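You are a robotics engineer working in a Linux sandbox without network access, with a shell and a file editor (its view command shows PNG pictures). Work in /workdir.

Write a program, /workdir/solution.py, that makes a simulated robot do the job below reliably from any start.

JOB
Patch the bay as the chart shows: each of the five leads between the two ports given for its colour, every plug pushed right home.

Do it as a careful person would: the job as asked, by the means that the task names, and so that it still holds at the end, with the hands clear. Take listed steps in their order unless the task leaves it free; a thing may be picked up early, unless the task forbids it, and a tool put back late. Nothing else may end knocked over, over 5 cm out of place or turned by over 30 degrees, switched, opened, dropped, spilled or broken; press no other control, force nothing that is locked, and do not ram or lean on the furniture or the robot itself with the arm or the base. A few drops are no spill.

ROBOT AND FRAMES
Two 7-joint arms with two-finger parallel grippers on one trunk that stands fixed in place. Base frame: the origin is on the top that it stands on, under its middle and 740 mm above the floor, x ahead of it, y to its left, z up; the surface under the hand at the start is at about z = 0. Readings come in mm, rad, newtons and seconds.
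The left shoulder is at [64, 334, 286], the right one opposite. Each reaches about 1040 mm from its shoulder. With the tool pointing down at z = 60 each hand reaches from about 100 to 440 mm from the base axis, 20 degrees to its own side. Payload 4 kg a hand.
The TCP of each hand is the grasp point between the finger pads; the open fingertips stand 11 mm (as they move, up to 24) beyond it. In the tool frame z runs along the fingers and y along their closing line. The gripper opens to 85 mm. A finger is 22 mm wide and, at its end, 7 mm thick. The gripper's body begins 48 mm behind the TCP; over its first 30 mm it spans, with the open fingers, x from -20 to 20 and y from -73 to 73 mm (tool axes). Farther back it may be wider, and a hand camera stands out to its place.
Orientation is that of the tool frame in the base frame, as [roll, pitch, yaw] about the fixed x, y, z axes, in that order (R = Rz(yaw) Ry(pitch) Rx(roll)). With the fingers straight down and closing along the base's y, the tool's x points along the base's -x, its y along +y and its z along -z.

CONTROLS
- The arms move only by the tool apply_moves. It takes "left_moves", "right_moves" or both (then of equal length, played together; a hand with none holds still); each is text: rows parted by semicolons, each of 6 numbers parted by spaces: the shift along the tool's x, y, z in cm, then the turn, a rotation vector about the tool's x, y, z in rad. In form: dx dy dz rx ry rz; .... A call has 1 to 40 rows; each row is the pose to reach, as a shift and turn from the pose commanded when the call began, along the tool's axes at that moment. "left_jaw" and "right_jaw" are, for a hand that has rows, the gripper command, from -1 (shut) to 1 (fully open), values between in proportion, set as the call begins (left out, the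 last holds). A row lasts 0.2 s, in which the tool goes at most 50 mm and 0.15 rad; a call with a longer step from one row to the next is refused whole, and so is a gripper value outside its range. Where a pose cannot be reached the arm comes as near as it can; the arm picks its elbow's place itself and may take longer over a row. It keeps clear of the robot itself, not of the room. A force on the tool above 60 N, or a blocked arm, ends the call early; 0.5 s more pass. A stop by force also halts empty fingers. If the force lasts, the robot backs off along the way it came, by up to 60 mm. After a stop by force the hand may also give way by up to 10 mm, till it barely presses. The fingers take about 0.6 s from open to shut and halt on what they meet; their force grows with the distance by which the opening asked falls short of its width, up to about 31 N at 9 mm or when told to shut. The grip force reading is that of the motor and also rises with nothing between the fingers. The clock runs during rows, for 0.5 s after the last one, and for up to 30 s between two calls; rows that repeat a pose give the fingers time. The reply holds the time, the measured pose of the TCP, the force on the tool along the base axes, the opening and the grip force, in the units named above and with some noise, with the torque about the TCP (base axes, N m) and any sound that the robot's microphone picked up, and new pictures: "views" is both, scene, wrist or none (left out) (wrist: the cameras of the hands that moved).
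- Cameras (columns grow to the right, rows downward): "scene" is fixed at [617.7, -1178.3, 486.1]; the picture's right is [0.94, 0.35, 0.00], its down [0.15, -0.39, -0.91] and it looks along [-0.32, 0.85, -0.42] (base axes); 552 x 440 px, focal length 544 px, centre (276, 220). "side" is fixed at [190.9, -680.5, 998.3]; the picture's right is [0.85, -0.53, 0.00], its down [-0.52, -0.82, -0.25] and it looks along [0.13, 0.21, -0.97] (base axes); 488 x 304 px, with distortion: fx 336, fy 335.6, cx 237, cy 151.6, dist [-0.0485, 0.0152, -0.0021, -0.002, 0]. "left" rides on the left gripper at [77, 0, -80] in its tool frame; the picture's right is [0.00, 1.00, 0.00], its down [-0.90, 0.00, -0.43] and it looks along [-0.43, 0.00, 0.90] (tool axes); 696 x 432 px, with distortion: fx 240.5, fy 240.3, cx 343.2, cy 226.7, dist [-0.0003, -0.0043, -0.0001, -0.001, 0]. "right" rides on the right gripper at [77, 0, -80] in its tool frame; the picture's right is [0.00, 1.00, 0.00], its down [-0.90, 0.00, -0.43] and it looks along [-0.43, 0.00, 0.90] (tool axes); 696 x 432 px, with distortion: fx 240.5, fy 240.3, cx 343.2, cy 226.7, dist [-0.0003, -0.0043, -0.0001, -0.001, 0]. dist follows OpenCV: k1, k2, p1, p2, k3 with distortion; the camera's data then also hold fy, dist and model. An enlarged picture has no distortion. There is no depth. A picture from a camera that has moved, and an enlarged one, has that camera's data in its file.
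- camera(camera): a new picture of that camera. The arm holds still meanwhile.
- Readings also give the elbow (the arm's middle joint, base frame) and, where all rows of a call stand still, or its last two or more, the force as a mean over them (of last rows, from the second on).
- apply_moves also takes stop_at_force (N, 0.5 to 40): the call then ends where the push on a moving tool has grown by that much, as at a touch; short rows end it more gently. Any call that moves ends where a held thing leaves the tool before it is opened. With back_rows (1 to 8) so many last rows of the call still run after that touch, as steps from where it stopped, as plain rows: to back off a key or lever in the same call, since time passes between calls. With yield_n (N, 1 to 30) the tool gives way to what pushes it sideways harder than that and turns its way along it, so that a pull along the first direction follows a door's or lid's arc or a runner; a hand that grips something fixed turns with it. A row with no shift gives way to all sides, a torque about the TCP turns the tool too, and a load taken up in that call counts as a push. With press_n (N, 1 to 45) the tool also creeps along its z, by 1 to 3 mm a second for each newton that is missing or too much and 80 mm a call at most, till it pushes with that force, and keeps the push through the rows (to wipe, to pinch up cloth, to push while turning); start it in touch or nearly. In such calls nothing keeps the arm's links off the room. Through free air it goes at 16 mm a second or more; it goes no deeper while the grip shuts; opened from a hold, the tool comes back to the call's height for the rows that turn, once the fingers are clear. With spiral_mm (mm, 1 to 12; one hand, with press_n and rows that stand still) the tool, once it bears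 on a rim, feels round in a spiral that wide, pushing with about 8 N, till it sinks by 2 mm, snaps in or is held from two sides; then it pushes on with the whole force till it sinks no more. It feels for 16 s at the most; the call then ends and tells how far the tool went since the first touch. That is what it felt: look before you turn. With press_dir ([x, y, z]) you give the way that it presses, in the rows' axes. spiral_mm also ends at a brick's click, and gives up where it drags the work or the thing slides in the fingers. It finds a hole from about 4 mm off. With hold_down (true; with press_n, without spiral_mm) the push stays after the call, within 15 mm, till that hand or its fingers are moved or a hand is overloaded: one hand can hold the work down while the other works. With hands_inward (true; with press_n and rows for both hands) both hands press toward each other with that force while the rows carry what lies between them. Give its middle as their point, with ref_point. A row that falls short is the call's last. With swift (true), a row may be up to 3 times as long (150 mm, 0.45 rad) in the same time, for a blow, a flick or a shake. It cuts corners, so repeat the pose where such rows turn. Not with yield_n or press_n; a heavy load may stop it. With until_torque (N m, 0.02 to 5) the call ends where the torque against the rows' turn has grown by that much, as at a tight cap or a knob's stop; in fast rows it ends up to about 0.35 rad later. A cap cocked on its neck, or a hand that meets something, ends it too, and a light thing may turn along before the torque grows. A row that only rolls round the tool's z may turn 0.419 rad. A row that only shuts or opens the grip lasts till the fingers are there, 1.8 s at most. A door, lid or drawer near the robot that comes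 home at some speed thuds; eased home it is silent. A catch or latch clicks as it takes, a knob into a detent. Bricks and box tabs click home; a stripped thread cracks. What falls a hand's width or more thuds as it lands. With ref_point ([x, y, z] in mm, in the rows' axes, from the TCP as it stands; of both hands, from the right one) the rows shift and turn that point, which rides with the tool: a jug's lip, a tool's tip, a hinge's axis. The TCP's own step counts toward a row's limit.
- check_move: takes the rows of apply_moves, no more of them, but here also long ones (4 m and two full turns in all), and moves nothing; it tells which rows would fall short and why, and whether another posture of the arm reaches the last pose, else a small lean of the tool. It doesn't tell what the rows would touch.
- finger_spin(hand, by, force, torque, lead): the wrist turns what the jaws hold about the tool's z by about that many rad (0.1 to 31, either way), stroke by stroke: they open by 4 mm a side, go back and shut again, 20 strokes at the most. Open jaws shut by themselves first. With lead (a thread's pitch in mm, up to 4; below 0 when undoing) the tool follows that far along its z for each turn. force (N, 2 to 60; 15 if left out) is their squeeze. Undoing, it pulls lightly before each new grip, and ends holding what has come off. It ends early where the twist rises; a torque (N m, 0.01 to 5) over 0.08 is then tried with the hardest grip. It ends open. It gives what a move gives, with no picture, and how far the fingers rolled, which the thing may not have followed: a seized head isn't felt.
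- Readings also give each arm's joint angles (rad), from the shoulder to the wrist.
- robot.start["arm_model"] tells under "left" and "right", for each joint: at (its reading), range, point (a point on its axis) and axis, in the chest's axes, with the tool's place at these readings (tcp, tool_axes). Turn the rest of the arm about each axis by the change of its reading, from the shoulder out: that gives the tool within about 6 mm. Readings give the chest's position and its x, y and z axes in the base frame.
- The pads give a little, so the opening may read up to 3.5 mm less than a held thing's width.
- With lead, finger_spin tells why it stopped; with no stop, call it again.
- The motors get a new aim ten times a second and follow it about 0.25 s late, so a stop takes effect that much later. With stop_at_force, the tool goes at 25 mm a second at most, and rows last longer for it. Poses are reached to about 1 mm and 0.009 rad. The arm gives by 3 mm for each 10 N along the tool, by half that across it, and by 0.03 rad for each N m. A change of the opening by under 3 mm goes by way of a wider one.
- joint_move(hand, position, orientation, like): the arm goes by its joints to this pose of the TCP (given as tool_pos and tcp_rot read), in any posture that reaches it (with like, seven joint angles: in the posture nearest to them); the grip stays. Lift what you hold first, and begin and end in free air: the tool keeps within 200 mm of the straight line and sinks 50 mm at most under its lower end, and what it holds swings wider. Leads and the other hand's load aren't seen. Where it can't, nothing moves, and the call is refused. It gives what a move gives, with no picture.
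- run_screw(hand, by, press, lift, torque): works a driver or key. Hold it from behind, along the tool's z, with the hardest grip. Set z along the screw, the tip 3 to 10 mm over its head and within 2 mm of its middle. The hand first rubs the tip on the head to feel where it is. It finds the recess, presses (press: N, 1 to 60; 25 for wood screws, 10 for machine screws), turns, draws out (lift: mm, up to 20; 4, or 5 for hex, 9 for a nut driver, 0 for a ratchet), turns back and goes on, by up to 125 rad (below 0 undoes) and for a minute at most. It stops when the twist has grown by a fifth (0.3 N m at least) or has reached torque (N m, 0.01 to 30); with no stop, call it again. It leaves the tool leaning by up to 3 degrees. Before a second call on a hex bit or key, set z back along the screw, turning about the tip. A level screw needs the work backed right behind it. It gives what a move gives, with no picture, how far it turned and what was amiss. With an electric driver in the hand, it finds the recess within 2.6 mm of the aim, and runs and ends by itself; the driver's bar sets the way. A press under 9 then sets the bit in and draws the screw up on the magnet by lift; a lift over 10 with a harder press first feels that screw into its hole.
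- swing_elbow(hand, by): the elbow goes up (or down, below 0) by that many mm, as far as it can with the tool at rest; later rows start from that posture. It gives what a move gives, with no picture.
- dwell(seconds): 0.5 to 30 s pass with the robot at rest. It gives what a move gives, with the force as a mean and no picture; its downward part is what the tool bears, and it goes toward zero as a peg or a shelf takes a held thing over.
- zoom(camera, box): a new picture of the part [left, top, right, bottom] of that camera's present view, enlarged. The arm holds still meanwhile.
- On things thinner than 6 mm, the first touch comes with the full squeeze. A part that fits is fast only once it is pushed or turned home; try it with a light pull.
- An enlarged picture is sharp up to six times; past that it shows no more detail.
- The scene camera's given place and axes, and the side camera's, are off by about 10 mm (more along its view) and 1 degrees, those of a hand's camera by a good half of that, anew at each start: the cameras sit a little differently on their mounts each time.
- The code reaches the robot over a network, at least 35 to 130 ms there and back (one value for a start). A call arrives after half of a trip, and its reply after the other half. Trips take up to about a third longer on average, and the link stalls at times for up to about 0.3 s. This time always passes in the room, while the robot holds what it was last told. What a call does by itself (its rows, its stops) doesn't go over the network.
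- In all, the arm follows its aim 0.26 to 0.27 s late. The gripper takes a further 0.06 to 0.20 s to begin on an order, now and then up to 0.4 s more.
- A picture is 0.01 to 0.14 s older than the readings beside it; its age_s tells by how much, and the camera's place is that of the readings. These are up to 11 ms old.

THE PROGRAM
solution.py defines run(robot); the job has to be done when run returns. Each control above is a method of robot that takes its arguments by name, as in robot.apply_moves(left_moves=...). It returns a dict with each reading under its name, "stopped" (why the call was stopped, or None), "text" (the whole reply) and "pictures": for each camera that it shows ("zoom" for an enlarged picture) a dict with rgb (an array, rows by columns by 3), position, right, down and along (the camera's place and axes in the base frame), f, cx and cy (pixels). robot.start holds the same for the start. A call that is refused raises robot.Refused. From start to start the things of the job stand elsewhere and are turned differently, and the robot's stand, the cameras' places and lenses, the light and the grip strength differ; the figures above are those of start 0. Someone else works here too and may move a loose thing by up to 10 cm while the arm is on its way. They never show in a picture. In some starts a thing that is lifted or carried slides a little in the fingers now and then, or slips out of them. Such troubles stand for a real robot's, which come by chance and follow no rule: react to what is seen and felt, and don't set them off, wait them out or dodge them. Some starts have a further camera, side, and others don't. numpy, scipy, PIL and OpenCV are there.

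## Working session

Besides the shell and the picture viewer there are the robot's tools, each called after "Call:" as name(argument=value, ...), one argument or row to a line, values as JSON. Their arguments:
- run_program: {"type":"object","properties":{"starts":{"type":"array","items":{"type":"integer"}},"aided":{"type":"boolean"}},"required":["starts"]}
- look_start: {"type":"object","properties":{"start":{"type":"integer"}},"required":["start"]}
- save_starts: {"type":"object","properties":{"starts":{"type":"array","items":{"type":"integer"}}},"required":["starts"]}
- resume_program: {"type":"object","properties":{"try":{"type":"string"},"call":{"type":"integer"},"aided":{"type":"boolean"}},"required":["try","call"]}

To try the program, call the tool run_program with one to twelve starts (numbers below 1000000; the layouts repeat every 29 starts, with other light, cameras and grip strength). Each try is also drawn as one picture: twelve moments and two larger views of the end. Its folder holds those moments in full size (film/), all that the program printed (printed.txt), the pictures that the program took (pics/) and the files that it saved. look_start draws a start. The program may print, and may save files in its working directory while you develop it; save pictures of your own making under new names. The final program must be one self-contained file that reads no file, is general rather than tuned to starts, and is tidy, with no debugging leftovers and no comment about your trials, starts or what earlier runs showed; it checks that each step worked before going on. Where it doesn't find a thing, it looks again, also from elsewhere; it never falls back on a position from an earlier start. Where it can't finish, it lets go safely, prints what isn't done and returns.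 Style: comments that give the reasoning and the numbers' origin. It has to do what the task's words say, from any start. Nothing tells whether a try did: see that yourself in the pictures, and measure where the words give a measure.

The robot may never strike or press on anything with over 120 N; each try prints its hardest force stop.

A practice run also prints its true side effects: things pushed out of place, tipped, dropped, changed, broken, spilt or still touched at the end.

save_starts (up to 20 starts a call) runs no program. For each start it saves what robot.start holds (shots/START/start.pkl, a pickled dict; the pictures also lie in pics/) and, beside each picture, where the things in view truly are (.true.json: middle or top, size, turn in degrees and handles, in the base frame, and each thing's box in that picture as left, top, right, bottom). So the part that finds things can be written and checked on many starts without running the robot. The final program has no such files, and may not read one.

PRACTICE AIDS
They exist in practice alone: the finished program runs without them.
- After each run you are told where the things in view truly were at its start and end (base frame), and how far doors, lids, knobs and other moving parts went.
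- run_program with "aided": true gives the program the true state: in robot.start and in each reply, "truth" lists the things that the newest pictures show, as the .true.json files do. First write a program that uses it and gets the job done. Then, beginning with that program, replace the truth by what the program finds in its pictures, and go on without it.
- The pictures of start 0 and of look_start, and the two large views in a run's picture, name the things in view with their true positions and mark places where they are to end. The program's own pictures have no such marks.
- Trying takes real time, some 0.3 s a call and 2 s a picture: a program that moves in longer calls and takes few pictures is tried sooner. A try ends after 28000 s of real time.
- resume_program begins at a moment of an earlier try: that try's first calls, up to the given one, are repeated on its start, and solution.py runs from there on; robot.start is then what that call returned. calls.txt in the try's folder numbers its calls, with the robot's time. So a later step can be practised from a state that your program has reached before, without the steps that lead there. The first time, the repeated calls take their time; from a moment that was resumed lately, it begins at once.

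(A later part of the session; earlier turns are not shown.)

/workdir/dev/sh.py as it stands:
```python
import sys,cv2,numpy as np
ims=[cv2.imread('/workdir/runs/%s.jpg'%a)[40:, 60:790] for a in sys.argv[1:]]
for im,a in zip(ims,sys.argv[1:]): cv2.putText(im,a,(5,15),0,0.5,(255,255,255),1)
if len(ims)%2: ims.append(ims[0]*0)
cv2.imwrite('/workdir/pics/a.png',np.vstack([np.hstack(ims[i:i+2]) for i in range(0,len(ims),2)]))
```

Call:
run_program(
  starts=[160,161,163,165,166,168,169,171,172,177,181,185],
)

```text
start 160: the program ran to its end; ended at 757 s after 234 calls; force stops 0; side effects: none; picture: runs/023_start160/film.png
truly, at the start (base frame, mm): red patch lead middle [228.0, -462.0, 3.0]; red plug middle [307.0, -361.0, 7.0], turned -48.0 degrees; red plug middle [338.0, -395.0, 7.0], turned -48.0 degrees; yellow patch lead middle [399.0, -651.0, 3.0]; yellow plug middle [491.0, -560.0, 7.0], turned -56.0 degrees; yellow plug middle [517.0, -598.0, 7.0], turned -56.0 degrees; green patch lead middle [201.0, -371.0, 3.0]; green plug middle [254.0, -254.0, 7.0], turned -35.0 degrees; green plug middle [292.0, -280.0, 7.0], turned -35.0 degrees; blue patch lead middle [358.0, -551.0, 3.0]; blue plug middle [445.0, -458.0, 7.0], turned -52.0 degrees; blue plug middle [475.0, -494.0, 7.0], turned -54.0 degrees; purple patch lead middle [301.0, -483.0, 3.0]; purple plug middle [398.0, -392.0, 7.0], turned -53.0 degrees; purple plug middle [416.0, -435.0, 7.0], turned -58.0 degrees; patch bay middle [489.0, -309.0, 44.0], turned -43.0 degrees
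truly, at the end (base frame, mm): red patch lead middle [323.0, -372.0, 24.0]; red plug middle [296.0, -208.0, 40.0], turned -43.0 degrees; red plug middle [492.0, -395.0, 40.0], turned -44.0 degrees; yellow patch lead middle [314.0, -385.0, 25.0]; yellow plug middle [323.0, -233.0, 40.0], turned -44.0 degrees; yellow plug middle [465.0, -369.0, 40.0], turned -44.0 degrees; green patch lead middle [378.0, -426.0, 26.0]; green plug middle [350.0, -259.0, 40.0], turned -43.0 degrees; green plug middle [545.0, -446.0, 40.0], turned -44.0 degrees; blue patch lead middle [369.0, -436.0, 19.0]; blue plug middle [376.0, -284.0, 40.0], turned -44.0 degrees; blue plug middle [518.0, -420.0, 40.0], turned -44.0 degrees; purple patch lead middle [422.0, -486.0, 20.0]; purple plug middle [430.0, -336.0, 40.0], turned -43.0 degrees; purple plug middle [572.0, -472.0, 40.0], turned -44.0 degrees; patch bay middle [490.0, -308.0, 44.0], turned -44.0 degrees
lead could not be taken all way | done: all ten plugs are home

start 161: the program ran to its end; ended at 880 s after 250 calls; force stops 0; side effects: none; picture: runs/023_start161/film.png
truly, at the start (base frame, mm): red patch lead middle [254.0, -443.0, 3.0]; red plug middle [319.0, -332.0, 7.0], turned -41.0 degrees; red plug middle [354.0, -362.0, 7.0], turned -41.0 degrees; yellow patch lead middle [462.0, -649.0, 3.0]; yellow plug middle [553.0, -558.0, 7.0], turned -55.0 degrees; yellow plug middle [579.0, -596.0, 7.0], turned -55.0 degrees; green patch lead middle [162.0, -402.0, 3.0]; green plug middle [237.0, -297.0, 7.0], turned -46.0 degrees; green plug middle [269.0, -330.0, 7.0], turned -46.0 degrees; blue patch lead middle [337.0, -545.0, 3.0]; blue plug middle [450.0, -482.0, 7.0], turned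 -66.0 degrees; blue plug middle [464.0, -527.0, 7.0], turned -72.0 degrees; purple patch lead middle [299.0, -502.0, 5.0]; purple plug middle [378.0, -400.0, 7.0], turned -47.0 degrees; purple plug middle [409.0, -434.0, 7.0], turned -47.0 degrees; patch chart middle [676.0, -226.0, 166.0], turned -45.0 degrees
truly, at the end (base frame, mm): red patch lead middle [313.0, -359.0, 21.0]; red plug middle [282.0, -193.0, 40.0], turned -43.0 degrees; red plug middle [478.0, -379.0, 40.0], turned -44.0 degrees; yellow patch lead middle [300.0, -368.0, 21.0]; yellow plug middle [309.0, -219.0, 40.0], turned -43.0 degrees; yellow plug middle [451.0, -354.0, 40.0], turned -44.0 degrees; green patch lead middle [365.0, -410.0, 26.0]; green plug middle [335.0, -244.0, 40.0], turned -43.0 degrees; green plug middle [532.0, -430.0, 40.0], turned -44.0 degrees; blue patch lead middle [354.0, -419.0, 19.0]; blue plug middle [362.0, -269.0, 40.0], turned -43.0 degrees; blue plug middle [505.0, -405.0, 40.0], turned -44.0 degrees; purple patch lead middle [409.0, -471.0, 20.0]; purple plug middle [416.0, -320.0, 40.0], turned -43.0 degrees; purple plug middle [559.0, -455.0, 40.0], turned -44.0 degrees; patch bay middle [476.0, -292.0, 44.0], turned -43.0 degrees
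done: all ten plugs are home

start 163: the program ran to its end; ended at 900 s after 241 calls; force stops 0; side effects: none; picture: runs/023_start163/film.png
truly, at the start (base frame, mm): red patch lead middle [305.0, -484.0, 4.0]; red plug middle [307.0, -356.0, 7.0], turned -14.0 degrees; red plug middle [354.0, -363.0, 7.0], turned -13.0 degrees; yellow patch lead middle [412.0, -650.0, 3.0]; yellow plug middle [515.0, -573.0, 7.0], turned -63.0 degrees; yellow plug middle [535.0, -614.0, 7.0], turned -63.0 degrees; green patch lead middle [151.0, -424.0, 3.0]; green plug middle [209.0, -310.0, 7.0], turned -37.0 degrees; green plug middle [246.0, -337.0, 7.0], turned -37.0 degrees; blue patch lead middle [385.0, -542.0, 3.0]; blue plug middle [480.0, -455.0, 7.0], turned -58.0 degrees; blue plug middle [504.0, -494.0, 7.0], turned -58.0 degrees; purple patch lead middle [322.0, -495.0, 6.0]; purple plug middle [402.0, -393.0, 7.0], turned -48.0 degrees; purple plug middle [431.0, -429.0, 7.0], turned -46.0 degrees; patch chart middle [613.0, -156.0, 166.0], turned -47.0 degrees
truly, at the end (base frame, mm): red patch lead middle [316.0, -354.0, 20.0]; red plug middle [293.0, -189.0, 40.0], turned -45.0 degrees; red plug middle [481.0, -383.0, 40.0], turned -46.0 degrees; yellow patch lead middle [305.0, -365.0, 20.0]; yellow plug middle [318.0, -215.0, 40.0], turned -46.0 degrees; yellow plug middle [456.0, -356.0, 40.0], turned -45.0 degrees; green patch lead middle [367.0, -409.0, 25.0]; green plug middle [344.0, -242.0, 40.0], turned -45.0 degrees; green plug middle [533.0, -436.0, 40.0], turned -46.0 degrees; blue patch lead middle [356.0, -418.0, 19.0]; blue plug middle [370.0, -268.0, 40.0], turned -46.0 degrees; blue plug middle [507.0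, -409.0, 40.0], turned -46.0 degrees; purple patch lead middle [408.0, -472.0, 20.0]; purple plug middle [422.0, -321.0, 40.0], turned -46.0 degrees; purple plug middle [559.0, -462.0, 40.0], turned -46.0 degrees; patch bay middle [483.0, -295.0, 44.0], turned -46.0 degrees
done: all ten plugs are home

start 165: the program ran to its end; ended at 846 s after 252 calls; force stops 0; side effects: none; picture: runs/023_start165/film.png
truly, at the start (base frame, mm): red patch lead middle [259.0, -463.0, 3.0]; red plug middle [312.0, -345.0, 7.0], turned -35.0 degrees; red plug middle [350.0, -372.0, 7.0], turned -35.0 degrees; yellow patch lead middle [455.0, -633.0, 3.0]; yellow plug middle [543.0, -539.0, 7.0], turned -54.0 degrees; yellow plug middle [571.0, -576.0, 7.0], turned -54.0 degrees; green patch lead middle [167.0, -374.0, 3.0]; green plug middle [229.0, -260.0, 7.0], turned -39.0 degrees; green plug middle [265.0, -289.0, 7.0], turned -39.0 degrees; blue patch lead middle [375.0, -590.0, 3.0]; blue plug middle [459.0, -491.0, 7.0], turned -51.0 degrees; blue plug middle [488.0, -527.0, 7.0], turned -51.0 degrees; purple patch lead middle [310.0, -519.0, 3.0]; purple plug middle [376.0, -408.0, 7.0], turned -41.0 degrees; purple plug middle [411.0, -438.0, 7.0], turned -41.0 degrees; patch bay middle [493.0, -328.0, 44.0], turned -44.0 degrees
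truly, at the end (base frame, mm): red patch lead middle [330.0, -388.0, 21.0]; red plug middle [302.0, -222.0, 40.0], turned -44.0 degrees; red plug middle [494.0, -413.0, 40.0], turned -45.0 degrees; yellow patch lead middle [317.0, -398.0, 21.0]; yellow plug middle [328.0, -248.0, 40.0], turned -44.0 degrees; yellow plug middle [468.0, -387.0, 40.0], turned -44.0 degrees; green patch lead middle [380.0, -441.0, 25.0]; green plug middle [355.0, -274.0, 40.0], turned -44.0 degrees; green plug middle [547.0, -465.0, 40.0], turned -45.0 degrees; blue patch lead middle [370.0, -450.0, 19.0]; blue plug middle [381.0, -300.0, 40.0], turned -45.0 degrees; blue plug middle [521.0, -439.0, 40.0], turned -45.0 degrees; purple patch lead middle [423.0, -502.0, 18.0]; purple plug middle [434.0, -352.0, 40.0], turned -44.0 degrees; purple plug middle [573.0, -491.0, 40.0], turned -45.0 degrees; patch bay middle [495.0, -325.0, 44.0], turned -45.0 degrees
moving a green plug | done: all ten plugs are home

start 166: the program ran to its end; ended at 957 s after 285 calls; force stops 0; side effects: none; picture: runs/023_start166/film.png
truly, at the start (base frame, mm): red patch lead middle [218.0, -486.0, 3.0]; red plug middle [289.0, -378.0, 7.0], turned -44.0 degrees; red plug middle [322.0, -410.0, 7.0], turned -44.0 degrees; yellow patch lead middle [460.0, -669.0, 3.0]; yellow plug middle [544.0, -570.0, 7.0], turned -51.0 degrees; yellow plug middle [573.0, -606.0, 7.0], turned -51.0 degrees; green patch lead middle [180.0, -375.0, 3.0]; green plug middle [235.0, -259.0, 7.0], turned -36.0 degrees; green plug middle [272.0, -285.0, 7.0], turned -36.0 degrees; blue patch lead middle [410.0, -572.0, 3.0]; blue plug middle [481.0, -465.0, 7.0], turned -44.0 degrees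; blue plug middle [514.0, -496.0, 7.0], turned -44.0 degrees; purple patch lead middle [302.0, -515.0, 3.0]; purple plug middle [377.0, -410.0, 7.0], turned -46.0 degrees; purple plug middle [409.0, -443.0, 7.0], turned -46.0 degrees; patch chart middle [685.0, -228.0, 166.0], turned -47.0 degrees
truly, at the end (base frame, mm): red patch lead middle [297.0, -343.0, 22.0]; red plug middle [275.0, -178.0, 40.0], turned -45.0 degrees; red plug middle [464.0, -372.0, 40.0], turned -46.0 degrees; yellow patch lead middle [287.0, -354.0, 22.0]; yellow plug middle [301.0, -204.0, 40.0], turned -46.0 degrees; yellow plug middle [439.0, -345.0, 40.0], turned -45.0 degrees; green patch lead middle [351.0, -399.0, 24.0]; green plug middle [327.0, -231.0, 40.0], turned -45.0 degrees; green plug middle [516.0, -425.0, 40.0], turned -46.0 degrees; blue patch lead middle [338.0, -407.0, 18.0]; blue plug middle [353.0, -257.0, 40.0], turned -46.0 degrees; blue plug middle [489.0, -399.0, 40.0], turned -46.0 degrees; purple patch lead middle [391.0, -460.0, 20.0]; purple plug middle [404.0, -310.0, 40.0], turned -45.0 degrees; purple plug middle [542.0, -451.0, 40.0], turned -46.0 degrees; patch bay middle [466.0, -284.0, 44.0], turned -46.0 degrees
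lead could not be taken all way | lead could not be taken all way | done: all ten plugs are home

start 168: the program ran to its end; ended at 918 s after 255 calls; force stops 0; side effects: none; picture: runs/023_start168/film.png
truly, at the start (base frame, mm): red patch lead middle [251.0, -443.0, 5.0]; red plug middle [321.0, -332.0, 7.0], turned -44.0 degrees; red plug middle [351.0, -366.0, 7.0], turned -43.0 degrees; yellow patch lead middle [390.0, -697.0, 3.0]; yellow plug middle [456.0, -586.0, 7.0], turned -41.0 degrees; yellow plug middle [491.0, -616.0, 7.0], turned -41.0 degrees; green patch lead middle [117.0, -421.0, 3.0]; green plug middle [201.0, -323.0, 7.0], turned -51.0 degrees; green plug middle [230.0, -358.0, 7.0], turned -51.0 degrees; blue patch lead middle [339.0, -592.0, 3.0]; blue plug middle [417.0, -489.0, 7.0], turned -48.0 degrees; blue plug middle [448.0, -523.0, 7.0], turned -48.0 degrees; purple patch lead middle [269.0, -506.0, 4.0]; purple plug middle [360.0, -416.0, 7.0], turned -55.0 degrees; purple plug middle [388.0, -452.0, 7.0], turned -56.0 degrees; patch chart middle [615.0, -154.0, 166.0], turned -44.0 degrees
truly, at the end (base frame, mm): red patch lead middle [357.0, -382.0, 22.0]; red plug middle [336.0, -208.0, 40.0], turned -50.0 degrees; red plug middle [510.0, -416.0, 40.0], turned -51.0 degrees; yellow patch lead middle [333.0, -383.0, 23.0]; yellow plug middle [360.0, -236.0, 40.0], turned -50.0 degrees; yellow plug middle [486.0, -387.0, 40.0], turned -43.0 degrees; green patch lead middle [392.0, -432.0, 28.0]; green plug middle [384.0, -264.0, 40.0], turned -50.0 degrees; green plug middle [557.0, -473.0, 40.0], turned -50.0 degrees; blue patch lead middle [382.0, -441.0, 20.0]; blue plug middle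 [407.0, -293.0, 40.0], turned -50.0 degrees; blue plug middle [533.0, -444.0, 40.0], turned -51.0 degrees; purple patch lead middle [439.0, -477.0, 21.0]; purple plug middle [455.0, -350.0, 40.0], turned -50.0 degrees; purple plug middle [580.0, -501.0, 40.0], turned -51.0 degrees; patch bay middle [518.0, -329.0, 44.0], turned -50.0 degrees
plug is not in port 10 | done: all ten plugs are home

start 169: the program ran to its end; ended at 852 s after 247 calls; force stops 0; side effects: none; picture: runs/023_start169/film.png
truly, at the start (base frame, mm): red patch lead middle [219.0, -466.0, 3.0]; red plug middle [278.0, -352.0, 7.0], turned -37.0 degrees; red plug middle [315.0, -379.0, 7.0], turned -37.0 degrees; yellow patch lead middle [420.0, -648.0, 3.0]; yellow plug middle [516.0, -563.0, 7.0], turned -59.0 degrees; yellow plug middle [540.0, -602.0, 7.0], turned -59.0 degrees; green patch lead middle [157.0, -418.0, 3.0]; green plug middle [203.0, -298.0, 7.0], turned -32.0 degrees; green plug middle [243.0, -322.0, 7.0], turned -32.0 degrees; blue patch lead middle [371.0, -553.0, 3.0]; blue plug middle [446.0, -449.0, 7.0], turned -46.0 degrees; blue plug middle [478.0, -482.0, 7.0], turned -46.0 degrees; purple patch lead middle [276.0, -506.0, 3.0]; purple plug middle [346.0, -398.0, 7.0], turned -44.0 degrees; purple plug middle [380.0, -430.0, 7.0], turned -44.0 degrees; patch bay middle [472.0, -294.0, 44.0], turned -48.0 degrees
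truly, at the end (base frame, mm): red patch lead middle [304.0, -346.0, 21.0]; red plug middle [287.0, -179.0, 40.0], turned -48.0 degrees; red plug middle [468.0, -380.0, 40.0], turned -49.0 degrees; yellow patch lead middle [292.0, -355.0, 20.0]; yellow plug middle [312.0, -206.0, 40.0], turned -48.0 degrees; yellow plug middle [443.0, -353.0, 40.0], turned -48.0 degrees; green patch lead middle [353.0, -402.0, 26.0]; green plug middle [337.0, -234.0, 40.0], turned -48.0 degrees; green plug middle [517.0, -435.0, 40.0], turned -49.0 degrees; blue patch lead middle [341.0, -410.0, 19.0]; blue plug middle [361.0, -261.0, 40.0], turned -48.0 degrees; blue plug middle [493.0, -408.0, 40.0], turned -48.0 degrees; purple patch lead middle [391.0, -466.0, 20.0]; purple plug middle [411.0, -316.0, 40.0], turned -48.0 degrees; purple plug middle [542.0, -463.0, 40.0], turned -48.0 degrees; patch bay middle [473.0, -293.0, 44.0], turned -48.0 degrees
done: all ten plugs are home

start 171: the program ran to its end; ended at 780 s after 229 calls; force stops 0; side effects: none; picture: runs/023_start171/film.png
truly, at the start (base frame, mm): red patch lead middle [207.0, -443.0, 3.0]; red plug middle [302.0, -356.0, 7.0], turned -58.0 degrees; red plug middle [326.0, -395.0, 7.0], turned -58.0 degrees; yellow patch lead middle [447.0, -649.0, 3.0]; yellow plug middle [539.0, -559.0, 7.0], turned -56.0 degrees; yellow plug middle [565.0, -597.0, 7.0], turned -56.0 degrees; green patch lead middle [181.0, -370.0, 3.0]; green plug middle [239.0, -255.0, 7.0], turned -36.0 degrees; green plug middle [276.0, -282.0, 7.0], turned -36.0 degrees; blue patch lead middle [396.0, -568.0, 3.0]; blue plug middle [478.0, -468.0, 7.0], turned -50.0 degrees; blue plug middle [508.0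, -503.0, 7.0], turned -50.0 degrees; purple patch lead middle [319.0, -495.0, 3.0]; purple plug middle [409.0, -403.0, 7.0], turned -55.0 degrees; purple plug middle [436.0, -441.0, 7.0], turned -55.0 degrees; patch chart middle [620.0, -163.0, 166.0], turned -44.0 degrees
truly, at the end (base frame, mm): red patch lead middle [322.0, -355.0, 21.0]; red plug middle [303.0, -189.0, 40.0], turned -47.0 degrees; red plug middle [486.0, -388.0, 40.0], turned -48.0 degrees; yellow patch lead middle [309.0, -365.0, 21.0]; yellow plug middle [328.0, -216.0, 40.0], turned -47.0 degrees; yellow plug middle [461.0, -360.0, 40.0], turned -48.0 degrees; green patch lead middle [371.0, -410.0, 25.0]; green plug middle [353.0, -243.0, 40.0], turned -47.0 degrees; green plug middle [536.0, -442.0, 40.0], turned -48.0 degrees; blue patch lead middle [360.0, -420.0, 19.0]; blue plug middle [378.0, -270.0, 40.0], turned -47.0 degrees; blue plug middle [511.0, -415.0, 40.0], turned -48.0 degrees; purple patch lead middle [411.0, -475.0, 20.0]; purple plug middle [428.0, -325.0, 40.0], turned -47.0 degrees; purple plug middle [561.0, -469.0, 40.0], turned -48.0 degrees; patch bay middle [490.0, -300.0, 44.0], turned -47.0 degrees
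done: all ten plugs are home

start 172: the program ran to its end; ended at 740 s after 214 calls; force stops 0; side effects: none; picture: runs/023_start172/film.png
truly, at the start (base frame, mm): red patch lead middle [238.0, -453.0, 4.0]; red plug middle [336.0, -368.0, 7.0], turned -55.0 degrees; red plug middle [354.0, -402.0, 7.0], turned -57.0 degrees; yellow patch lead middle [490.0, -687.0, 3.0]; yellow plug middle [592.0, -609.0, 7.0], turned -63.0 degrees; yellow plug middle [613.0, -649.0, 7.0], turned -63.0 degrees; green patch lead middle [208.0, -419.0, 4.0]; green plug middle [228.0, -298.0, 7.0], turned -25.0 degrees; green plug middle [286.0, -307.0, 7.0], turned -27.0 degrees; blue patch lead middle [394.0, -576.0, 3.0]; blue plug middle [490.0, -490.0, 7.0], turned -58.0 degrees; blue plug middle [514.0, -529.0, 7.0], turned -58.0 degrees; purple patch lead middle [302.0, -520.0, 3.0]; purple plug middle [395.0, -430.0, 7.0], turned -56.0 degrees; purple plug middle [421.0, -469.0, 7.0], turned -56.0 degrees; patch chart middle [668.0, -203.0, 166.0], turned -43.0 degrees
truly, at the end (base frame, mm): red patch lead middle [356.0, -391.0, 21.0]; red plug middle [337.0, -224.0, 40.0], turned -48.0 degrees; red plug middle [518.0, -425.0, 40.0], turned -49.0 degrees; yellow patch lead middle [342.0, -401.0, 21.0]; yellow plug middle [362.0, -251.0, 40.0], turned -48.0 degrees; yellow plug middle [494.0, -398.0, 40.0], turned -48.0 degrees; green patch lead middle [403.0, -446.0, 25.0]; green plug middle [387.0, -279.0, 40.0], turned -48.0 degrees; green plug middle [568.0, -480.0, 40.0], turned -48.0 degrees; blue patch lead middle [393.0, -456.0, 19.0]; blue plug middle [412.0, -306.0, 40.0], turned -48.0 degrees; blue plug middle [543.0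, -453.0, 40.0], turned -48.0 degrees; purple patch lead middle [442.0, -511.0, 20.0]; purple plug middle [461.0, -361.0, 40.0], turned -48.0 degrees; purple plug middle [593.0, -508.0, 40.0], turned -48.0 degrees; patch bay middle [524.0, -338.0, 44.0], turned -48.0 degrees
done: all ten plugs are home

start 177: the program ran to its end; ended at 767 s after 228 calls; force stops 0; side effects: none; picture: runs/023_start177/film.png
truly, at the start (base frame, mm): red patch lead middle [231.0, -455.0, 3.0]; red plug middle [300.0, -346.0, 7.0], turned -43.0 degrees; red plug middle [333.0, -377.0, 7.0], turned -43.0 degrees; yellow patch lead middle [400.0, -641.0, 3.0]; yellow plug middle [500.0, -559.0, 7.0], turned -61.0 degrees; yellow plug middle [522.0, -600.0, 7.0], turned -61.0 degrees; green patch lead middle [161.0, -408.0, 3.0]; green plug middle [196.0, -284.0, 7.0], turned -26.0 degrees; green plug middle [237.0, -304.0, 7.0], turned -26.0 degrees; blue patch lead middle [391.0, -557.0, 3.0]; blue plug middle [463.0, -450.0, 7.0], turned -44.0 degrees; blue plug middle [496.0, -483.0, 7.0], turned -44.0 degrees; purple patch lead middle [298.0, -486.0, 3.0]; purple plug middle [376.0, -384.0, 7.0], turned -48.0 degrees; purple plug middle [407.0, -418.0, 7.0], turned -48.0 degrees; patch bay middle [493.0, -309.0, 44.0], turned -42.0 degrees
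truly, at the end (base frame, mm): red patch lead middle [332.0, -377.0, 21.0]; red plug middle [298.0, -213.0, 40.0], turned -42.0 degrees; red plug middle [498.0, -395.0, 40.0], turned -43.0 degrees; yellow patch lead middle [321.0, -388.0, 20.0]; yellow plug middle [325.0, -238.0, 40.0], turned -42.0 degrees; yellow plug middle [471.0, -370.0, 40.0], turned -42.0 degrees; green patch lead middle [385.0, -429.0, 27.0]; green plug middle [352.0, -262.0, 40.0], turned -42.0 degrees; green plug middle [553.0, -444.0, 40.0], turned -43.0 degrees; blue patch lead middle [374.0, -438.0, 21.0]; blue plug middle [380.0, -287.0, 40.0], turned -42.0 degrees; blue plug middle [525.0, -419.0, 40.0], turned -43.0 degrees; purple patch lead middle [430.0, -488.0, 20.0]; purple plug middle [435.0, -337.0, 40.0], turned -42.0 degrees; purple plug middle [580.0, -469.0, 40.0], turned -43.0 degrees; patch bay middle [494.0, -307.0, 44.0], turned -42.0 degrees
done: all ten plugs are home

start 181: the program ran to its end; ended at 926 s after 247 calls; force stops 0; side effects: none; picture: runs/023_start181/film.png
truly, at the start (base frame, mm): red patch lead middle [240.0, -494.0, 5.0]; red plug middle [284.0, -367.0, 7.0], turned -30.0 degrees; red plug middle [318.0, -399.0, 7.0], turned -23.0 degrees; yellow patch lead middle [417.0, -680.0, 3.0]; yellow plug middle [494.0, -577.0, 7.0], turned -47.0 degrees; yellow plug middle [526.0, -610.0, 7.0], turned -47.0 degrees; green patch lead middle [196.0, -352.0, 3.0]; green plug middle [254.0, -237.0, 7.0], turned -37.0 degrees; green plug middle [291.0, -265.0, 7.0], turned -37.0 degrees; blue patch lead middle [371.0, -549.0, 3.0]; blue plug middle [460.0, -455.0, 7.0], turned -54.0 degrees; blue plug middle [487.0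, -493.0, 7.0], turned -54.0 degrees; purple patch lead middle [327.0, -481.0, 4.0]; purple plug middle [404.0, -380.0, 7.0], turned -43.0 degrees; purple plug middle [437.0, -412.0, 7.0], turned -49.0 degrees; patch chart middle [624.0, -159.0, 166.0], turned -44.0 degrees
truly, at the end (base frame, mm): red patch lead middle [331.0, -359.0, 22.0]; red plug middle [307.0, -192.0, 40.0], turned -45.0 degrees; red plug middle [494.0, -387.0, 40.0], turned -47.0 degrees; yellow patch lead middle [319.0, -370.0, 21.0]; yellow plug middle [332.0, -219.0, 40.0], turned -46.0 degrees; yellow plug middle [469.0, -361.0, 40.0], turned -46.0 degrees; green patch lead middle [380.0, -413.0, 25.0]; green plug middle [358.0, -246.0, 40.0], turned -46.0 degrees; green plug middle [546.0, -440.0, 40.0], turned -47.0 degrees; blue patch lead middle [380.0, -431.0, 20.0]; blue plug middle [384.0, -272.0, 40.0], turned -46.0 degrees; blue plug middle [520.0, -414.0, 40.0], turned -46.0 degrees; purple patch lead middle [415.0, -461.0, 22.0]; purple plug middle [435.0, -325.0, 40.0], turned -46.0 degrees; purple plug middle [571.0, -467.0, 40.0], turned -47.0 degrees; patch bay middle [497.0, -300.0, 44.0], turned -46.0 degrees
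moving a red plug | done: all ten plugs are home

start 185: the program ran to its end; ended at 1189 s after 478 calls; force stops 0; side effects: patch green a on the floor; patch green b on the floor; picture: runs/023_start185/film.png
truly, at the start (base frame, mm): red patch lead middle [205.0, -431.0, 4.0]; red plug middle [297.0, -339.0, 7.0], turned -52.0 degrees; red plug middle [320.0, -376.0, 7.0], turned -54.0 degrees; yellow patch lead middle [476.0, -678.0, 3.0]; yellow plug middle [521.0, -557.0, 7.0], turned -31.0 degrees; yellow plug middle [560.0, -581.0, 7.0], turned -31.0 degrees; green patch lead middle [178.0, -375.0, 4.0]; green plug middle [210.0, -246.0, 7.0], turned -20.0 degrees; green plug middle [242.0, -269.0, 7.0], turned -19.0 degrees; blue patch lead middle [352.0, -576.0, 3.0]; blue plug middle [437.0, -479.0, 7.0], turned -51.0 degrees; blue plug middle [465.0, -515.0, 7.0], turned -51.0 degrees; purple patch lead middle [304.0, -494.0, 3.0]; purple plug middle [374.0, -385.0, 7.0], turned -43.0 degrees; purple plug middle [407.0, -416.0, 7.0], turned -43.0 degrees; patch chart middle [614.0, -169.0, 166.0], turned -45.0 degrees
truly, at the end (base frame, mm): red patch lead middle [331.0, -386.0, 23.0]; red plug middle [295.0, -222.0, 40.0], turned -41.0 degrees; red plug middle [498.0, -400.0, 40.0], turned -42.0 degrees; yellow patch lead middle [320.0, -397.0, 22.0]; yellow plug middle [322.0, -246.0, 40.0], turned -41.0 degrees; yellow plug middle [470.0, -376.0, 40.0], turned -42.0 degrees; green patch lead middle [202.0, -691.0, -734.0]; green plug middle [136.0, -556.0, -733.0], turned -129.0 degrees; green plug middle [59.0, -703.0, -733.0], turned -116.0 degrees; blue patch lead middle [378.0, -447.0, 19.0]; blue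 plug middle [378.0, -295.0, 40.0], turned -41.0 degrees; blue plug middle [526.0, -425.0, 40.0], turned -42.0 degrees; purple patch lead middle [432.0, -494.0, 19.0]; purple plug middle [434.0, -344.0, 40.0], turned -41.0 degrees; purple plug middle [582.0, -473.0, 40.0], turned -42.0 degrees; patch bay middle [493.0, -313.0, 44.0], turned -41.0 degrees
und | no green plug was found | no green plug was found | no green plug was found | no green plug was found | no green plug was found | no green plug was found | no green plug was found | no green plug was found | no green plug was found | no green plug was found | no green plug was found | no green plug was found | no green plug was found | no green plug was found | no green plug was found | no green plug was found | no green plug was found | no green plug was found | no green plug was found | no green plug was found | no green plug was found | no green plug was found | no green plug was found | not done: green plug is not home in port 3 | not done: green plug is not home in port 10
```

```bash
cd /workdir; grep -E "^(CAL|CHOOSE|EXAMINE|GRIP|LIFT|FAR|SLIP|>>|MAP.*survey)" runs/023_start185/log.txt | grep -v chart | cut -c1-170 | sed -n '1,62p'
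```

```text
CAL [ 455.7 -355.1  -41.2] [-0.5 -0.5  2.1  1.2  2.7 -0.5]
MAP 1 survey red [ -88.2 -100.4    7. ] hd -13 pitch 0.00 sc 1.50; red [-128.2  -87.4    7. ] hd -13 pitch 0.00 sc 1.50; yellow [ 180.7 -104.3    7. ] hd 11 pitch 0.00 sc
CHOOSE blue ['blue [  69.8 -100.4    7. ] hd -13 pitch 0.00 sc 1.45', 'blue [ 114.8 -109.4    7. ] hd -13 pitch 0.00 sc 1.50'] 0
EXAMINE blue [ 68.6 -99.8   6.8] hd -10 pitch 0.00 sc 0.92 path 220
GRIP [  64.3 -123.4    6.8] hd -10 tilt 0.08 roll -0.00 gap 22.0 cost 1.1 draw [[64.0, -125.0, 32.0]]
FAR [ 168. -223.    0.] cost 1.9
>> blue plug put into port 4
MAP 5 survey red [-128.2  -87.4    7. ] hd -13 pitch 0.00 sc 1.50; red [-87.2 -98.4   7. ] hd -13 pitch 0.00 sc 1.07; yellow [ 180.7 -105.3    7. ] hd 11 pitch 0.00 sc 1.
CHOOSE blue ['blue [ 119.9 -107.2    7. ] hd -55 pitch 0.00 sc 1.48'] 0
EXAMINE blue [ 120.5 -107.9    7. ] hd -57 pitch 0.00 sc 0.92 path 232
GRIP [ 100.3 -120.9    6.9] hd -57 tilt 0.08 roll 0.00 gap 22.0 cost 1.1 draw [[99.0, -122.0, 32.0]]
>> blue plug put into port 9
MAP 9 survey red [-129.2  -88.4    7. ] hd -13 pitch 0.00 sc 1.50; red [ -88.2 -100.4    7. ] hd -13 pitch 0.00 sc 1.37; yellow [ 179.7 -104.3    7. ] hd 11 pitch 0.00 sc
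CHOOSE purple ['purple [-42.8 -72.    7. ] hd -1 pitch 0.00 sc 1.50', 'purple [  3.2 -73.    7. ] hd -1 pitch 0.00 sc 1.50'] 0
EXAMINE purple [  3.7 -71.4   7. ] hd -2 pitch 0.00 sc 0.93 path 232
GRIP [  3.  -95.4   6.9] hd -2 tilt 0.08 roll -0.00 gap 22.0 cost 1.1 draw [[3.0, -97.0, 32.0]]
FAR [ -84. -235.    0.] cost 1.8
LIFT
>> purple plug put into port 11
MAP 13 survey red [-128.2  -87.4    7. ] hd -13 pitch 0.00 sc 1.50; red [-88.2 -99.4   7. ] hd -13 pitch 0.00 sc 1.38; yellow [225.7 -96.3   7. ] hd 11 pitch 0.00 sc 1.50
CHOOSE purple ['purple [ -63.  -222.8    7. ] hd 89 pitch 0.00 sc 1.50'] 0
EXAMINE purple [ -63.5 -223.8    7. ] hd 91 pitch 0.00 sc 0.93 path 232
GRIP [ -39.5 -223.4    6.9] hd 91 tilt 0.08 roll -0.00 gap 22.0 cost 1.1 draw [[-38.0, -223.0, 32.0]]
>> purple plug put into port 6
MAP 17 survey red [-128.2  -87.4    7. ] hd -13 pitch 0.00 sc 1.50; red [-88.2 -98.4   7. ] hd -13 pitch 0.00 sc 1.37; yellow [ 180.7 -104.3    7. ] hd 11 pitch 0.00 sc 1
CHOOSE red ['red [-128.2  -87.4    7. ] hd -13 pitch 0.00 sc 1.50', 'red [-88.2 -98.4   7. ] hd -13 pitch 0.00 sc 1.37'] 0
EXAMINE red [-87.8 -98.9   6.8] hd -13 pitch 0.00 sc 0.92 path 232
GRIP [ -93.9 -125.2    6.8] hd -13 tilt 0.00 roll 0.10 gap 22.0 cost 2.2 draw [[-102.0, -168.0, 33.0]]
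FAR [-132. -235.    0.] cost 12.2
>> red plug put into port 8
MAP 21 survey red [-155.3  -46.2    7. ] hd 29 pitch 0.00 sc 1.50; yellow [ 180.7 -104.3    7. ] hd 11 pitch 0.00 sc 1.50; yellow [225.7 -96.3   7. ] hd 11 pitch 0.00 sc 
CHOOSE red ['red [-155.3  -46.2    7. ] hd 29 pitch 0.00 sc 1.50'] 0
EXAMINE red [-155.5  -46.1    6.8] hd 30 pitch 0.00 sc 0.92 path 232
GRIP [-142.   -69.5    6.8] hd 30 tilt -0.10 roll 0.00 gap 22.0 cost 1.7 draw [[-143.0, -68.0, 32.0]]
>> red plug put into port 1
MAP 25 survey yellow [ 180.7 -105.3    7. ] hd 11 pitch 0.00 sc 1.50; yellow [225.7 -94.3   7. ] hd 11 pitch 0.00 sc 1.50; green [-252.6 -108.3    7. ] hd 59 pitch 0.00 s
CHOOSE yellow ['yellow [ 180.7 -105.3    7. ] hd 11 pitch 0.00 sc 1.50', 'yellow [225.7 -94.3   7. ] hd 11 pitch 0.00 sc 1.50'] 0
EXAMINE yellow [ 180.3 -103.3    7. ] hd 11 pitch -0.00 sc 0.93 path 232
GRIP [ 184.7 -126.8    7.1] hd 11 tilt 0.08 roll -0.00 gap 22.0 cost 1.1 draw [[185.0, -128.0, 32.0]]
FAR [  84. -235.    0.] cost 2.3
LIFT
>> yellow plug put into port 2
MAP 29 survey yellow [  50.  -232.2    7. ] hd -91 pitch 0.00 sc 1.50; green [-250.6 -109.3    7. ] hd 59 pitch 0.00 sc 1.50; green [-232.6  -72.3    7. ] hd 59 pitch 0.0
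CHOOSE yellow ['yellow [  50.  -232.2    7. ] hd -91 pitch 0.00 sc 1.50'] 0
EXAMINE yellow [  49.9 -232.5    7.2] hd -91 pitch 0.00 sc 0.93 path 232
GRIP [  25.9 -232.     7.1] hd -83 tilt 0.08 roll -0.00 gap 26.165180408377793 cost 1.1 draw [[24.0, -232.0, 32.0]]
>> yellow plug put into port 7
MAP 33 survey green [-251.6 -108.3    7. ] hd 59 pitch 0.00 sc 1.50; green [-234.6  -71.3    7. ] hd 59 pitch 0.00 sc 1.08
CHOOSE green ['green [-251.6 -108.3    7. ] hd 59 pitch 0.00 sc 1.50', 'green [-234.6  -71.3    7. ] hd 59 pitch 0.00 sc 1.08'] 0
EXAMINE green [-226.4  -75.5    6.7] hd 63 pitch 0.00 sc 0.91 path 232
GRIP none
EXAMINE green [-249.1 -107.7    6.8] hd 58 pitch 0.00 sc 0.92 path 232
GRIP none
GRIP [-210.1 -132.5    7. ] hd 54 tilt 0.33 roll 0.21 gap 22.0 cost 3.1 draw [[-187.0, -141.0, 93.0], [12.0, -237.0, 103.0], [26.0, -239.0, 40.0]]
>> moving a green plug into the open
MAP 37 survey 
MAP 38 survey 
MAP 39 survey 
MAP 40 survey green [-179.6  -92.3    7. ] hd 59 pitch 0.00 sc 0.82
CHOOSE green ['green [-179.6  -92.3    7. ] hd 59 pitch 0.00 sc 0.82'] 1
EXAMINE None path None
GRIP [ -38.6 -198.4    7. ] hd 48 tilt 0.08 roll -0.00 gap 13.0 cost 6.2 draw [[-2.0, -231.0, 216.0], [95.0, -230.0, 226.0], [147.0, -229.0, 35.0]]
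```

```bash
cd /workdir; for s in 160 166; do grep -B9 -A3 "could not be taken" runs/023_start$s/log.txt | cut -c1-200; echo; done
```

```text
FAR [-132. -223.    0.] cost 4.5
LIFT
   408s close_on/hover at [-164.2  -69.4  125.1] F [ 0.3 -0.   1.3] gap 21.6 j7 -2.29 el 49 q2 0.2  
   412s pick_up/close_on at [-161.4  -68.    44.9] F [-0.4 -0.3  0.8] gap 21.6 j7 -2.01 el 52 q2 0.5  
   414s pick_up/close_on at [-161.4  -68.7   24.9] F [-0.5  0.8 -0.1] gap 21.7 j7 -1.96 el 43 q2 0.6 row 2 : asked 
   416s pick_up/close_on at [-161.6  -69.2   25.3] F [ 0.1 -0.4  0.5] gap 13.8 j7 -1.96 el 41 q2 0.6  
HELD 27 [-17.6  -0.1  16.6] pitch 0.112 yaw -0.004 sc 0.69 tip [-168.4  -23.9    7.4]
   423s carry/lead_through at [-162.8  -68.5  144.5] F [ 0.3  0.3 -3.5] gap 13.8 j7 -2.33 el 39 q2 0.2 row 8 : asked 
   428s carry/lead_through at [-163.1  -70.2   30.8] F [0.6 0.8 1.1] gap 13.8 j7 -1.93 el 49 q2 0.5  
>> the lead could not be taken all the way
   430s let_go/set_gap at [-163.5  -69.5   30.8] F [-0.6 -0.5  0.2] gap 20.8 j7 -1.93 el 48 q2 0.5  
   434s let_go/rise at [-163.1  -67.6  125.6] F [ 0.4 -0.   0. ] gap 20.8 j7 -2.24 el 52 q2 0.2  
   436s look_from/hover at [-41.7 -30.  268.9] F [-0.1 -0.1  0.2] gap 22.1 j7 -2.24 el 71 q2 0.3  

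FAR [-132. -223.    0.] cost 6.6
LIFT
   518s close_on/hover at [-137.5  -84.4  122.7] F [ 0.7  0.  -0.8] gap 22.1 j7 -2.36 el 68 q2 0.3  
   522s pick_up/close_on at [-134.7  -86.2   43.5] F [ 0.2  0.1 -0.4] gap 22.1 j7 -2.12 el 77 q2 0.5  
   524s pick_up/close_on at [-135.9  -83.6   25.8] F [ 0.1  0.2 -0.5] gap 22.1 j7 -2.09 el 68 q2 0.6 row 1 : asked 
   525s pick_up/close_on at [-135.5  -84.5   26.9] F [-0.2 -1.1 -0.3] gap 14.1 j7 -2.09 el 72 q2 0.6  
HELD 27 [-14.1   1.4  17.3] pitch 0.216 yaw 0.007 sc 0.95 tip [-143.8  -45.     7.5]
   531s carry/lead_through at [-134.1  -85.   144.9] F [-0.9  3.  -3.9] gap 14.1 j7 -2.40 el 51 q2 0.2 row 8 : asked 
   537s carry/lead_through at [-137.2  -86.4   30.8] F [-0.3  0.4 -0.5] gap 14.1 j7 -2.08 el 72 q2 0.6  
>> the lead could not be taken all the way
   538s let_go/set_gap at [-137.2  -86.4   30.8] F [-0.4 -0.4  0.2] gap 21.0 j7 -2.08 el 72 q2 0.6  
   543s let_go/rise at [-132.9  -80.6  124.7] F [-0.3 -0.7  0.8] gap 21.0 j7 -2.33 el 69 q2 0.3  
   545s look_from/hover at [-44.9 -27.2 271. ] F [ 0.4  0.  -1.2] gap 21.9 j7 -2.35 el 72 q2 0.3  
--
FAR [-132. -223.    0.] cost 6.6
LIFT
   550s close_on/hover at [-135.   -89.2  126.3] F [-0.   0.8 -0.1] gap 21.9 j7 -2.31 el 66 q2 0.3  
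   554s pick_up/close_on at [-138.1  -87.1   43.8] F [ 0.3 -0.1  0.8] gap 21.9 j7 -2.07 el 77 q2 0.5  
   556s pick_up/close_on at [-138.1  -89.3   25.9] F [-0.1 -0.6  0.6] gap 21.9 j7 -2.02 el 69 q2 0.6 row 1 : asked 
   557s pick_up/close_on at [-137.8  -90.7   26.2] F [ 0.2 -0.2  1.2] gap 14.0 j7 -2.02 el 69 q2 0.6  
HELD 30 [-17.5   1.   15.8] pitch 0.217 yaw -0.003 sc 0.81 tip [-148.8  -48.1    7.8]
   563s carry/lead_through at [-138.2  -89.8  144.7] F [ 0.3  2.3 -3.4] gap 14.0 j7 -2.37 el 46 q2 0.2 row 8 : asked 
   569s carry/lead_through at [-136.6  -91.1   31.5] F [-0.6  0.4  0. ] gap 14.0 j7 -2.01 el 74 q2 0.6  
>> the lead could not be taken all the way
   571s let_go/set_gap at [-136.6  -90.9   31.6] F [-0.9  0.3 -0.4] gap 20.9 j7 -2.01 el 74 q2 0.6  
   575s let_go/rise at [-137.6  -88.5  124.2] F [-0.4  0.2  0.7] gap 20.9 j7 -2.29 el 71 q2 0.3  
   578s look_from/hover at [  2.6 -20.2 360.8] F [ 0.3  0.7 -0.2] gap 22.1 j7 -2.18 el 87 q2 0.3  
```

```bash
cd /workdir; python dev/sh.py 023_start185/s017 023_start185/s021 023_start185/s033 023_start185/s036 023_start185/s037 023_start185/s040; grep -A22 "GRIP \[-210.1" runs/023_start185/log.txt | cut -c1-170; ls runs/023_start185/film
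```

```text
GRIP [-210.1 -132.5    7. ] hd 54 tilt 0.33 roll 0.21 gap 22.0 cost 3.1 draw [[-187.0, -141.0, 93.0], [12.0, -237.0, 103.0], [26.0, -239.0, 40.0]]
>> moving a green plug into the open
   578s close_on/hover at [-200.  -133.   125.8] F [0.5 0.5 0.8] gap 22.2 j7 -0.81 el -3 q2 0.3  
   582s shift/close_on at [-200.7 -133.2   47.2] F [ 0.1 -0.3  0.2] gap 22.2 j7 -0.68 el -10 q2 0.6  
   584s shift/close_on at [-201.1 -133.3   29.1] F [0.1 0.5 0.5] gap 22.2 j7 -0.65 el -17 q2 0.6 row 1 : asked 
   585s shift/close_on at [-199.5 -133.6   29.3] F [0.6 0.1 2.1] gap 3.7 j7 -0.65 el -16 q2 0.6  
   600s shift/lead_through at [  27.1 -237.6   39.7] F [ 0.2 -0.7 -0.3] gap 3.2 j7 -0.30 el 17 q2 0.8  
   601s let_go/set_gap at [  27.  -237.7   39.8] F [ 0.1 -0.6  0.1] gap 13.3 j7 -0.30 el 12 q2 0.8  
   606s let_go/rise at [  34.  -234.5  125.2] F [ 0.4  0.3 -0.2] gap 13.3 j7 -0.30 el 9 q2 0.6  
   609s hover at [  1.5 -58.4 299.4] F [ 0.3 -0.   0.1] gap 13.3 j7 -2.06 el 12 q2 0.2  
   611s untwist at [  1.5 -58.5 299.2] F [ 0.7  1.4 -0.8] gap 13.3 j7 -1.87 el 66 q2 0.2  
UNTWIST [0.63, 0.22, 1.01, 1.74, -0.19, 1.3, -1.87]
   613s look_from/hover at [-39.8 -30.2 270.1] F [-0.4  0.5 -0.1] gap 22.1 j7 -2.09 el 100 q2 0.4  
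MAP 37 survey 
   614s look_from/hover at [ -0.5 -20.3 360.6] F [-0.1  0.   1.1] gap 22.1 j7 -2.00 el 98 q2 0.4  
MAP 38 survey 
   616s look_from/hover at [-169.6  -10.1  268.9] F [-0.6  0.5 -0.8] gap 22.1 j7 -2.56 el 55 q2 0.2  
MAP 39 survey 
   619s look_from/hover at [141.2 -29.1 270.4] F [-0.2  0.5  0.4] gap 22.1 j7 -1.78 el 114 q2 0.7  
MAP 40 survey green [-179.6  -92.3    7. ] hd 59 pitch 0.00 sc 0.82
CHOOSE green ['green [-179.6  -92.3    7. ] hd 59 pitch 0.00 sc 0.82'] 1
   622s look_down_on/hover at [-155.7  -59.3  125.2] F [-0.6 -0.2  0. ] gap 85.2 j7 -2.21 el 121 q2 0.5  
MAP 41 look 
00_0s.png
01_34s.png
02_84s.png
03_113s.png
04_202s.png
05_265s.png
06_372s.png
07_480s.png
08_667s.png
09_823s.png
10_1074s.png
11_1189s.png
```

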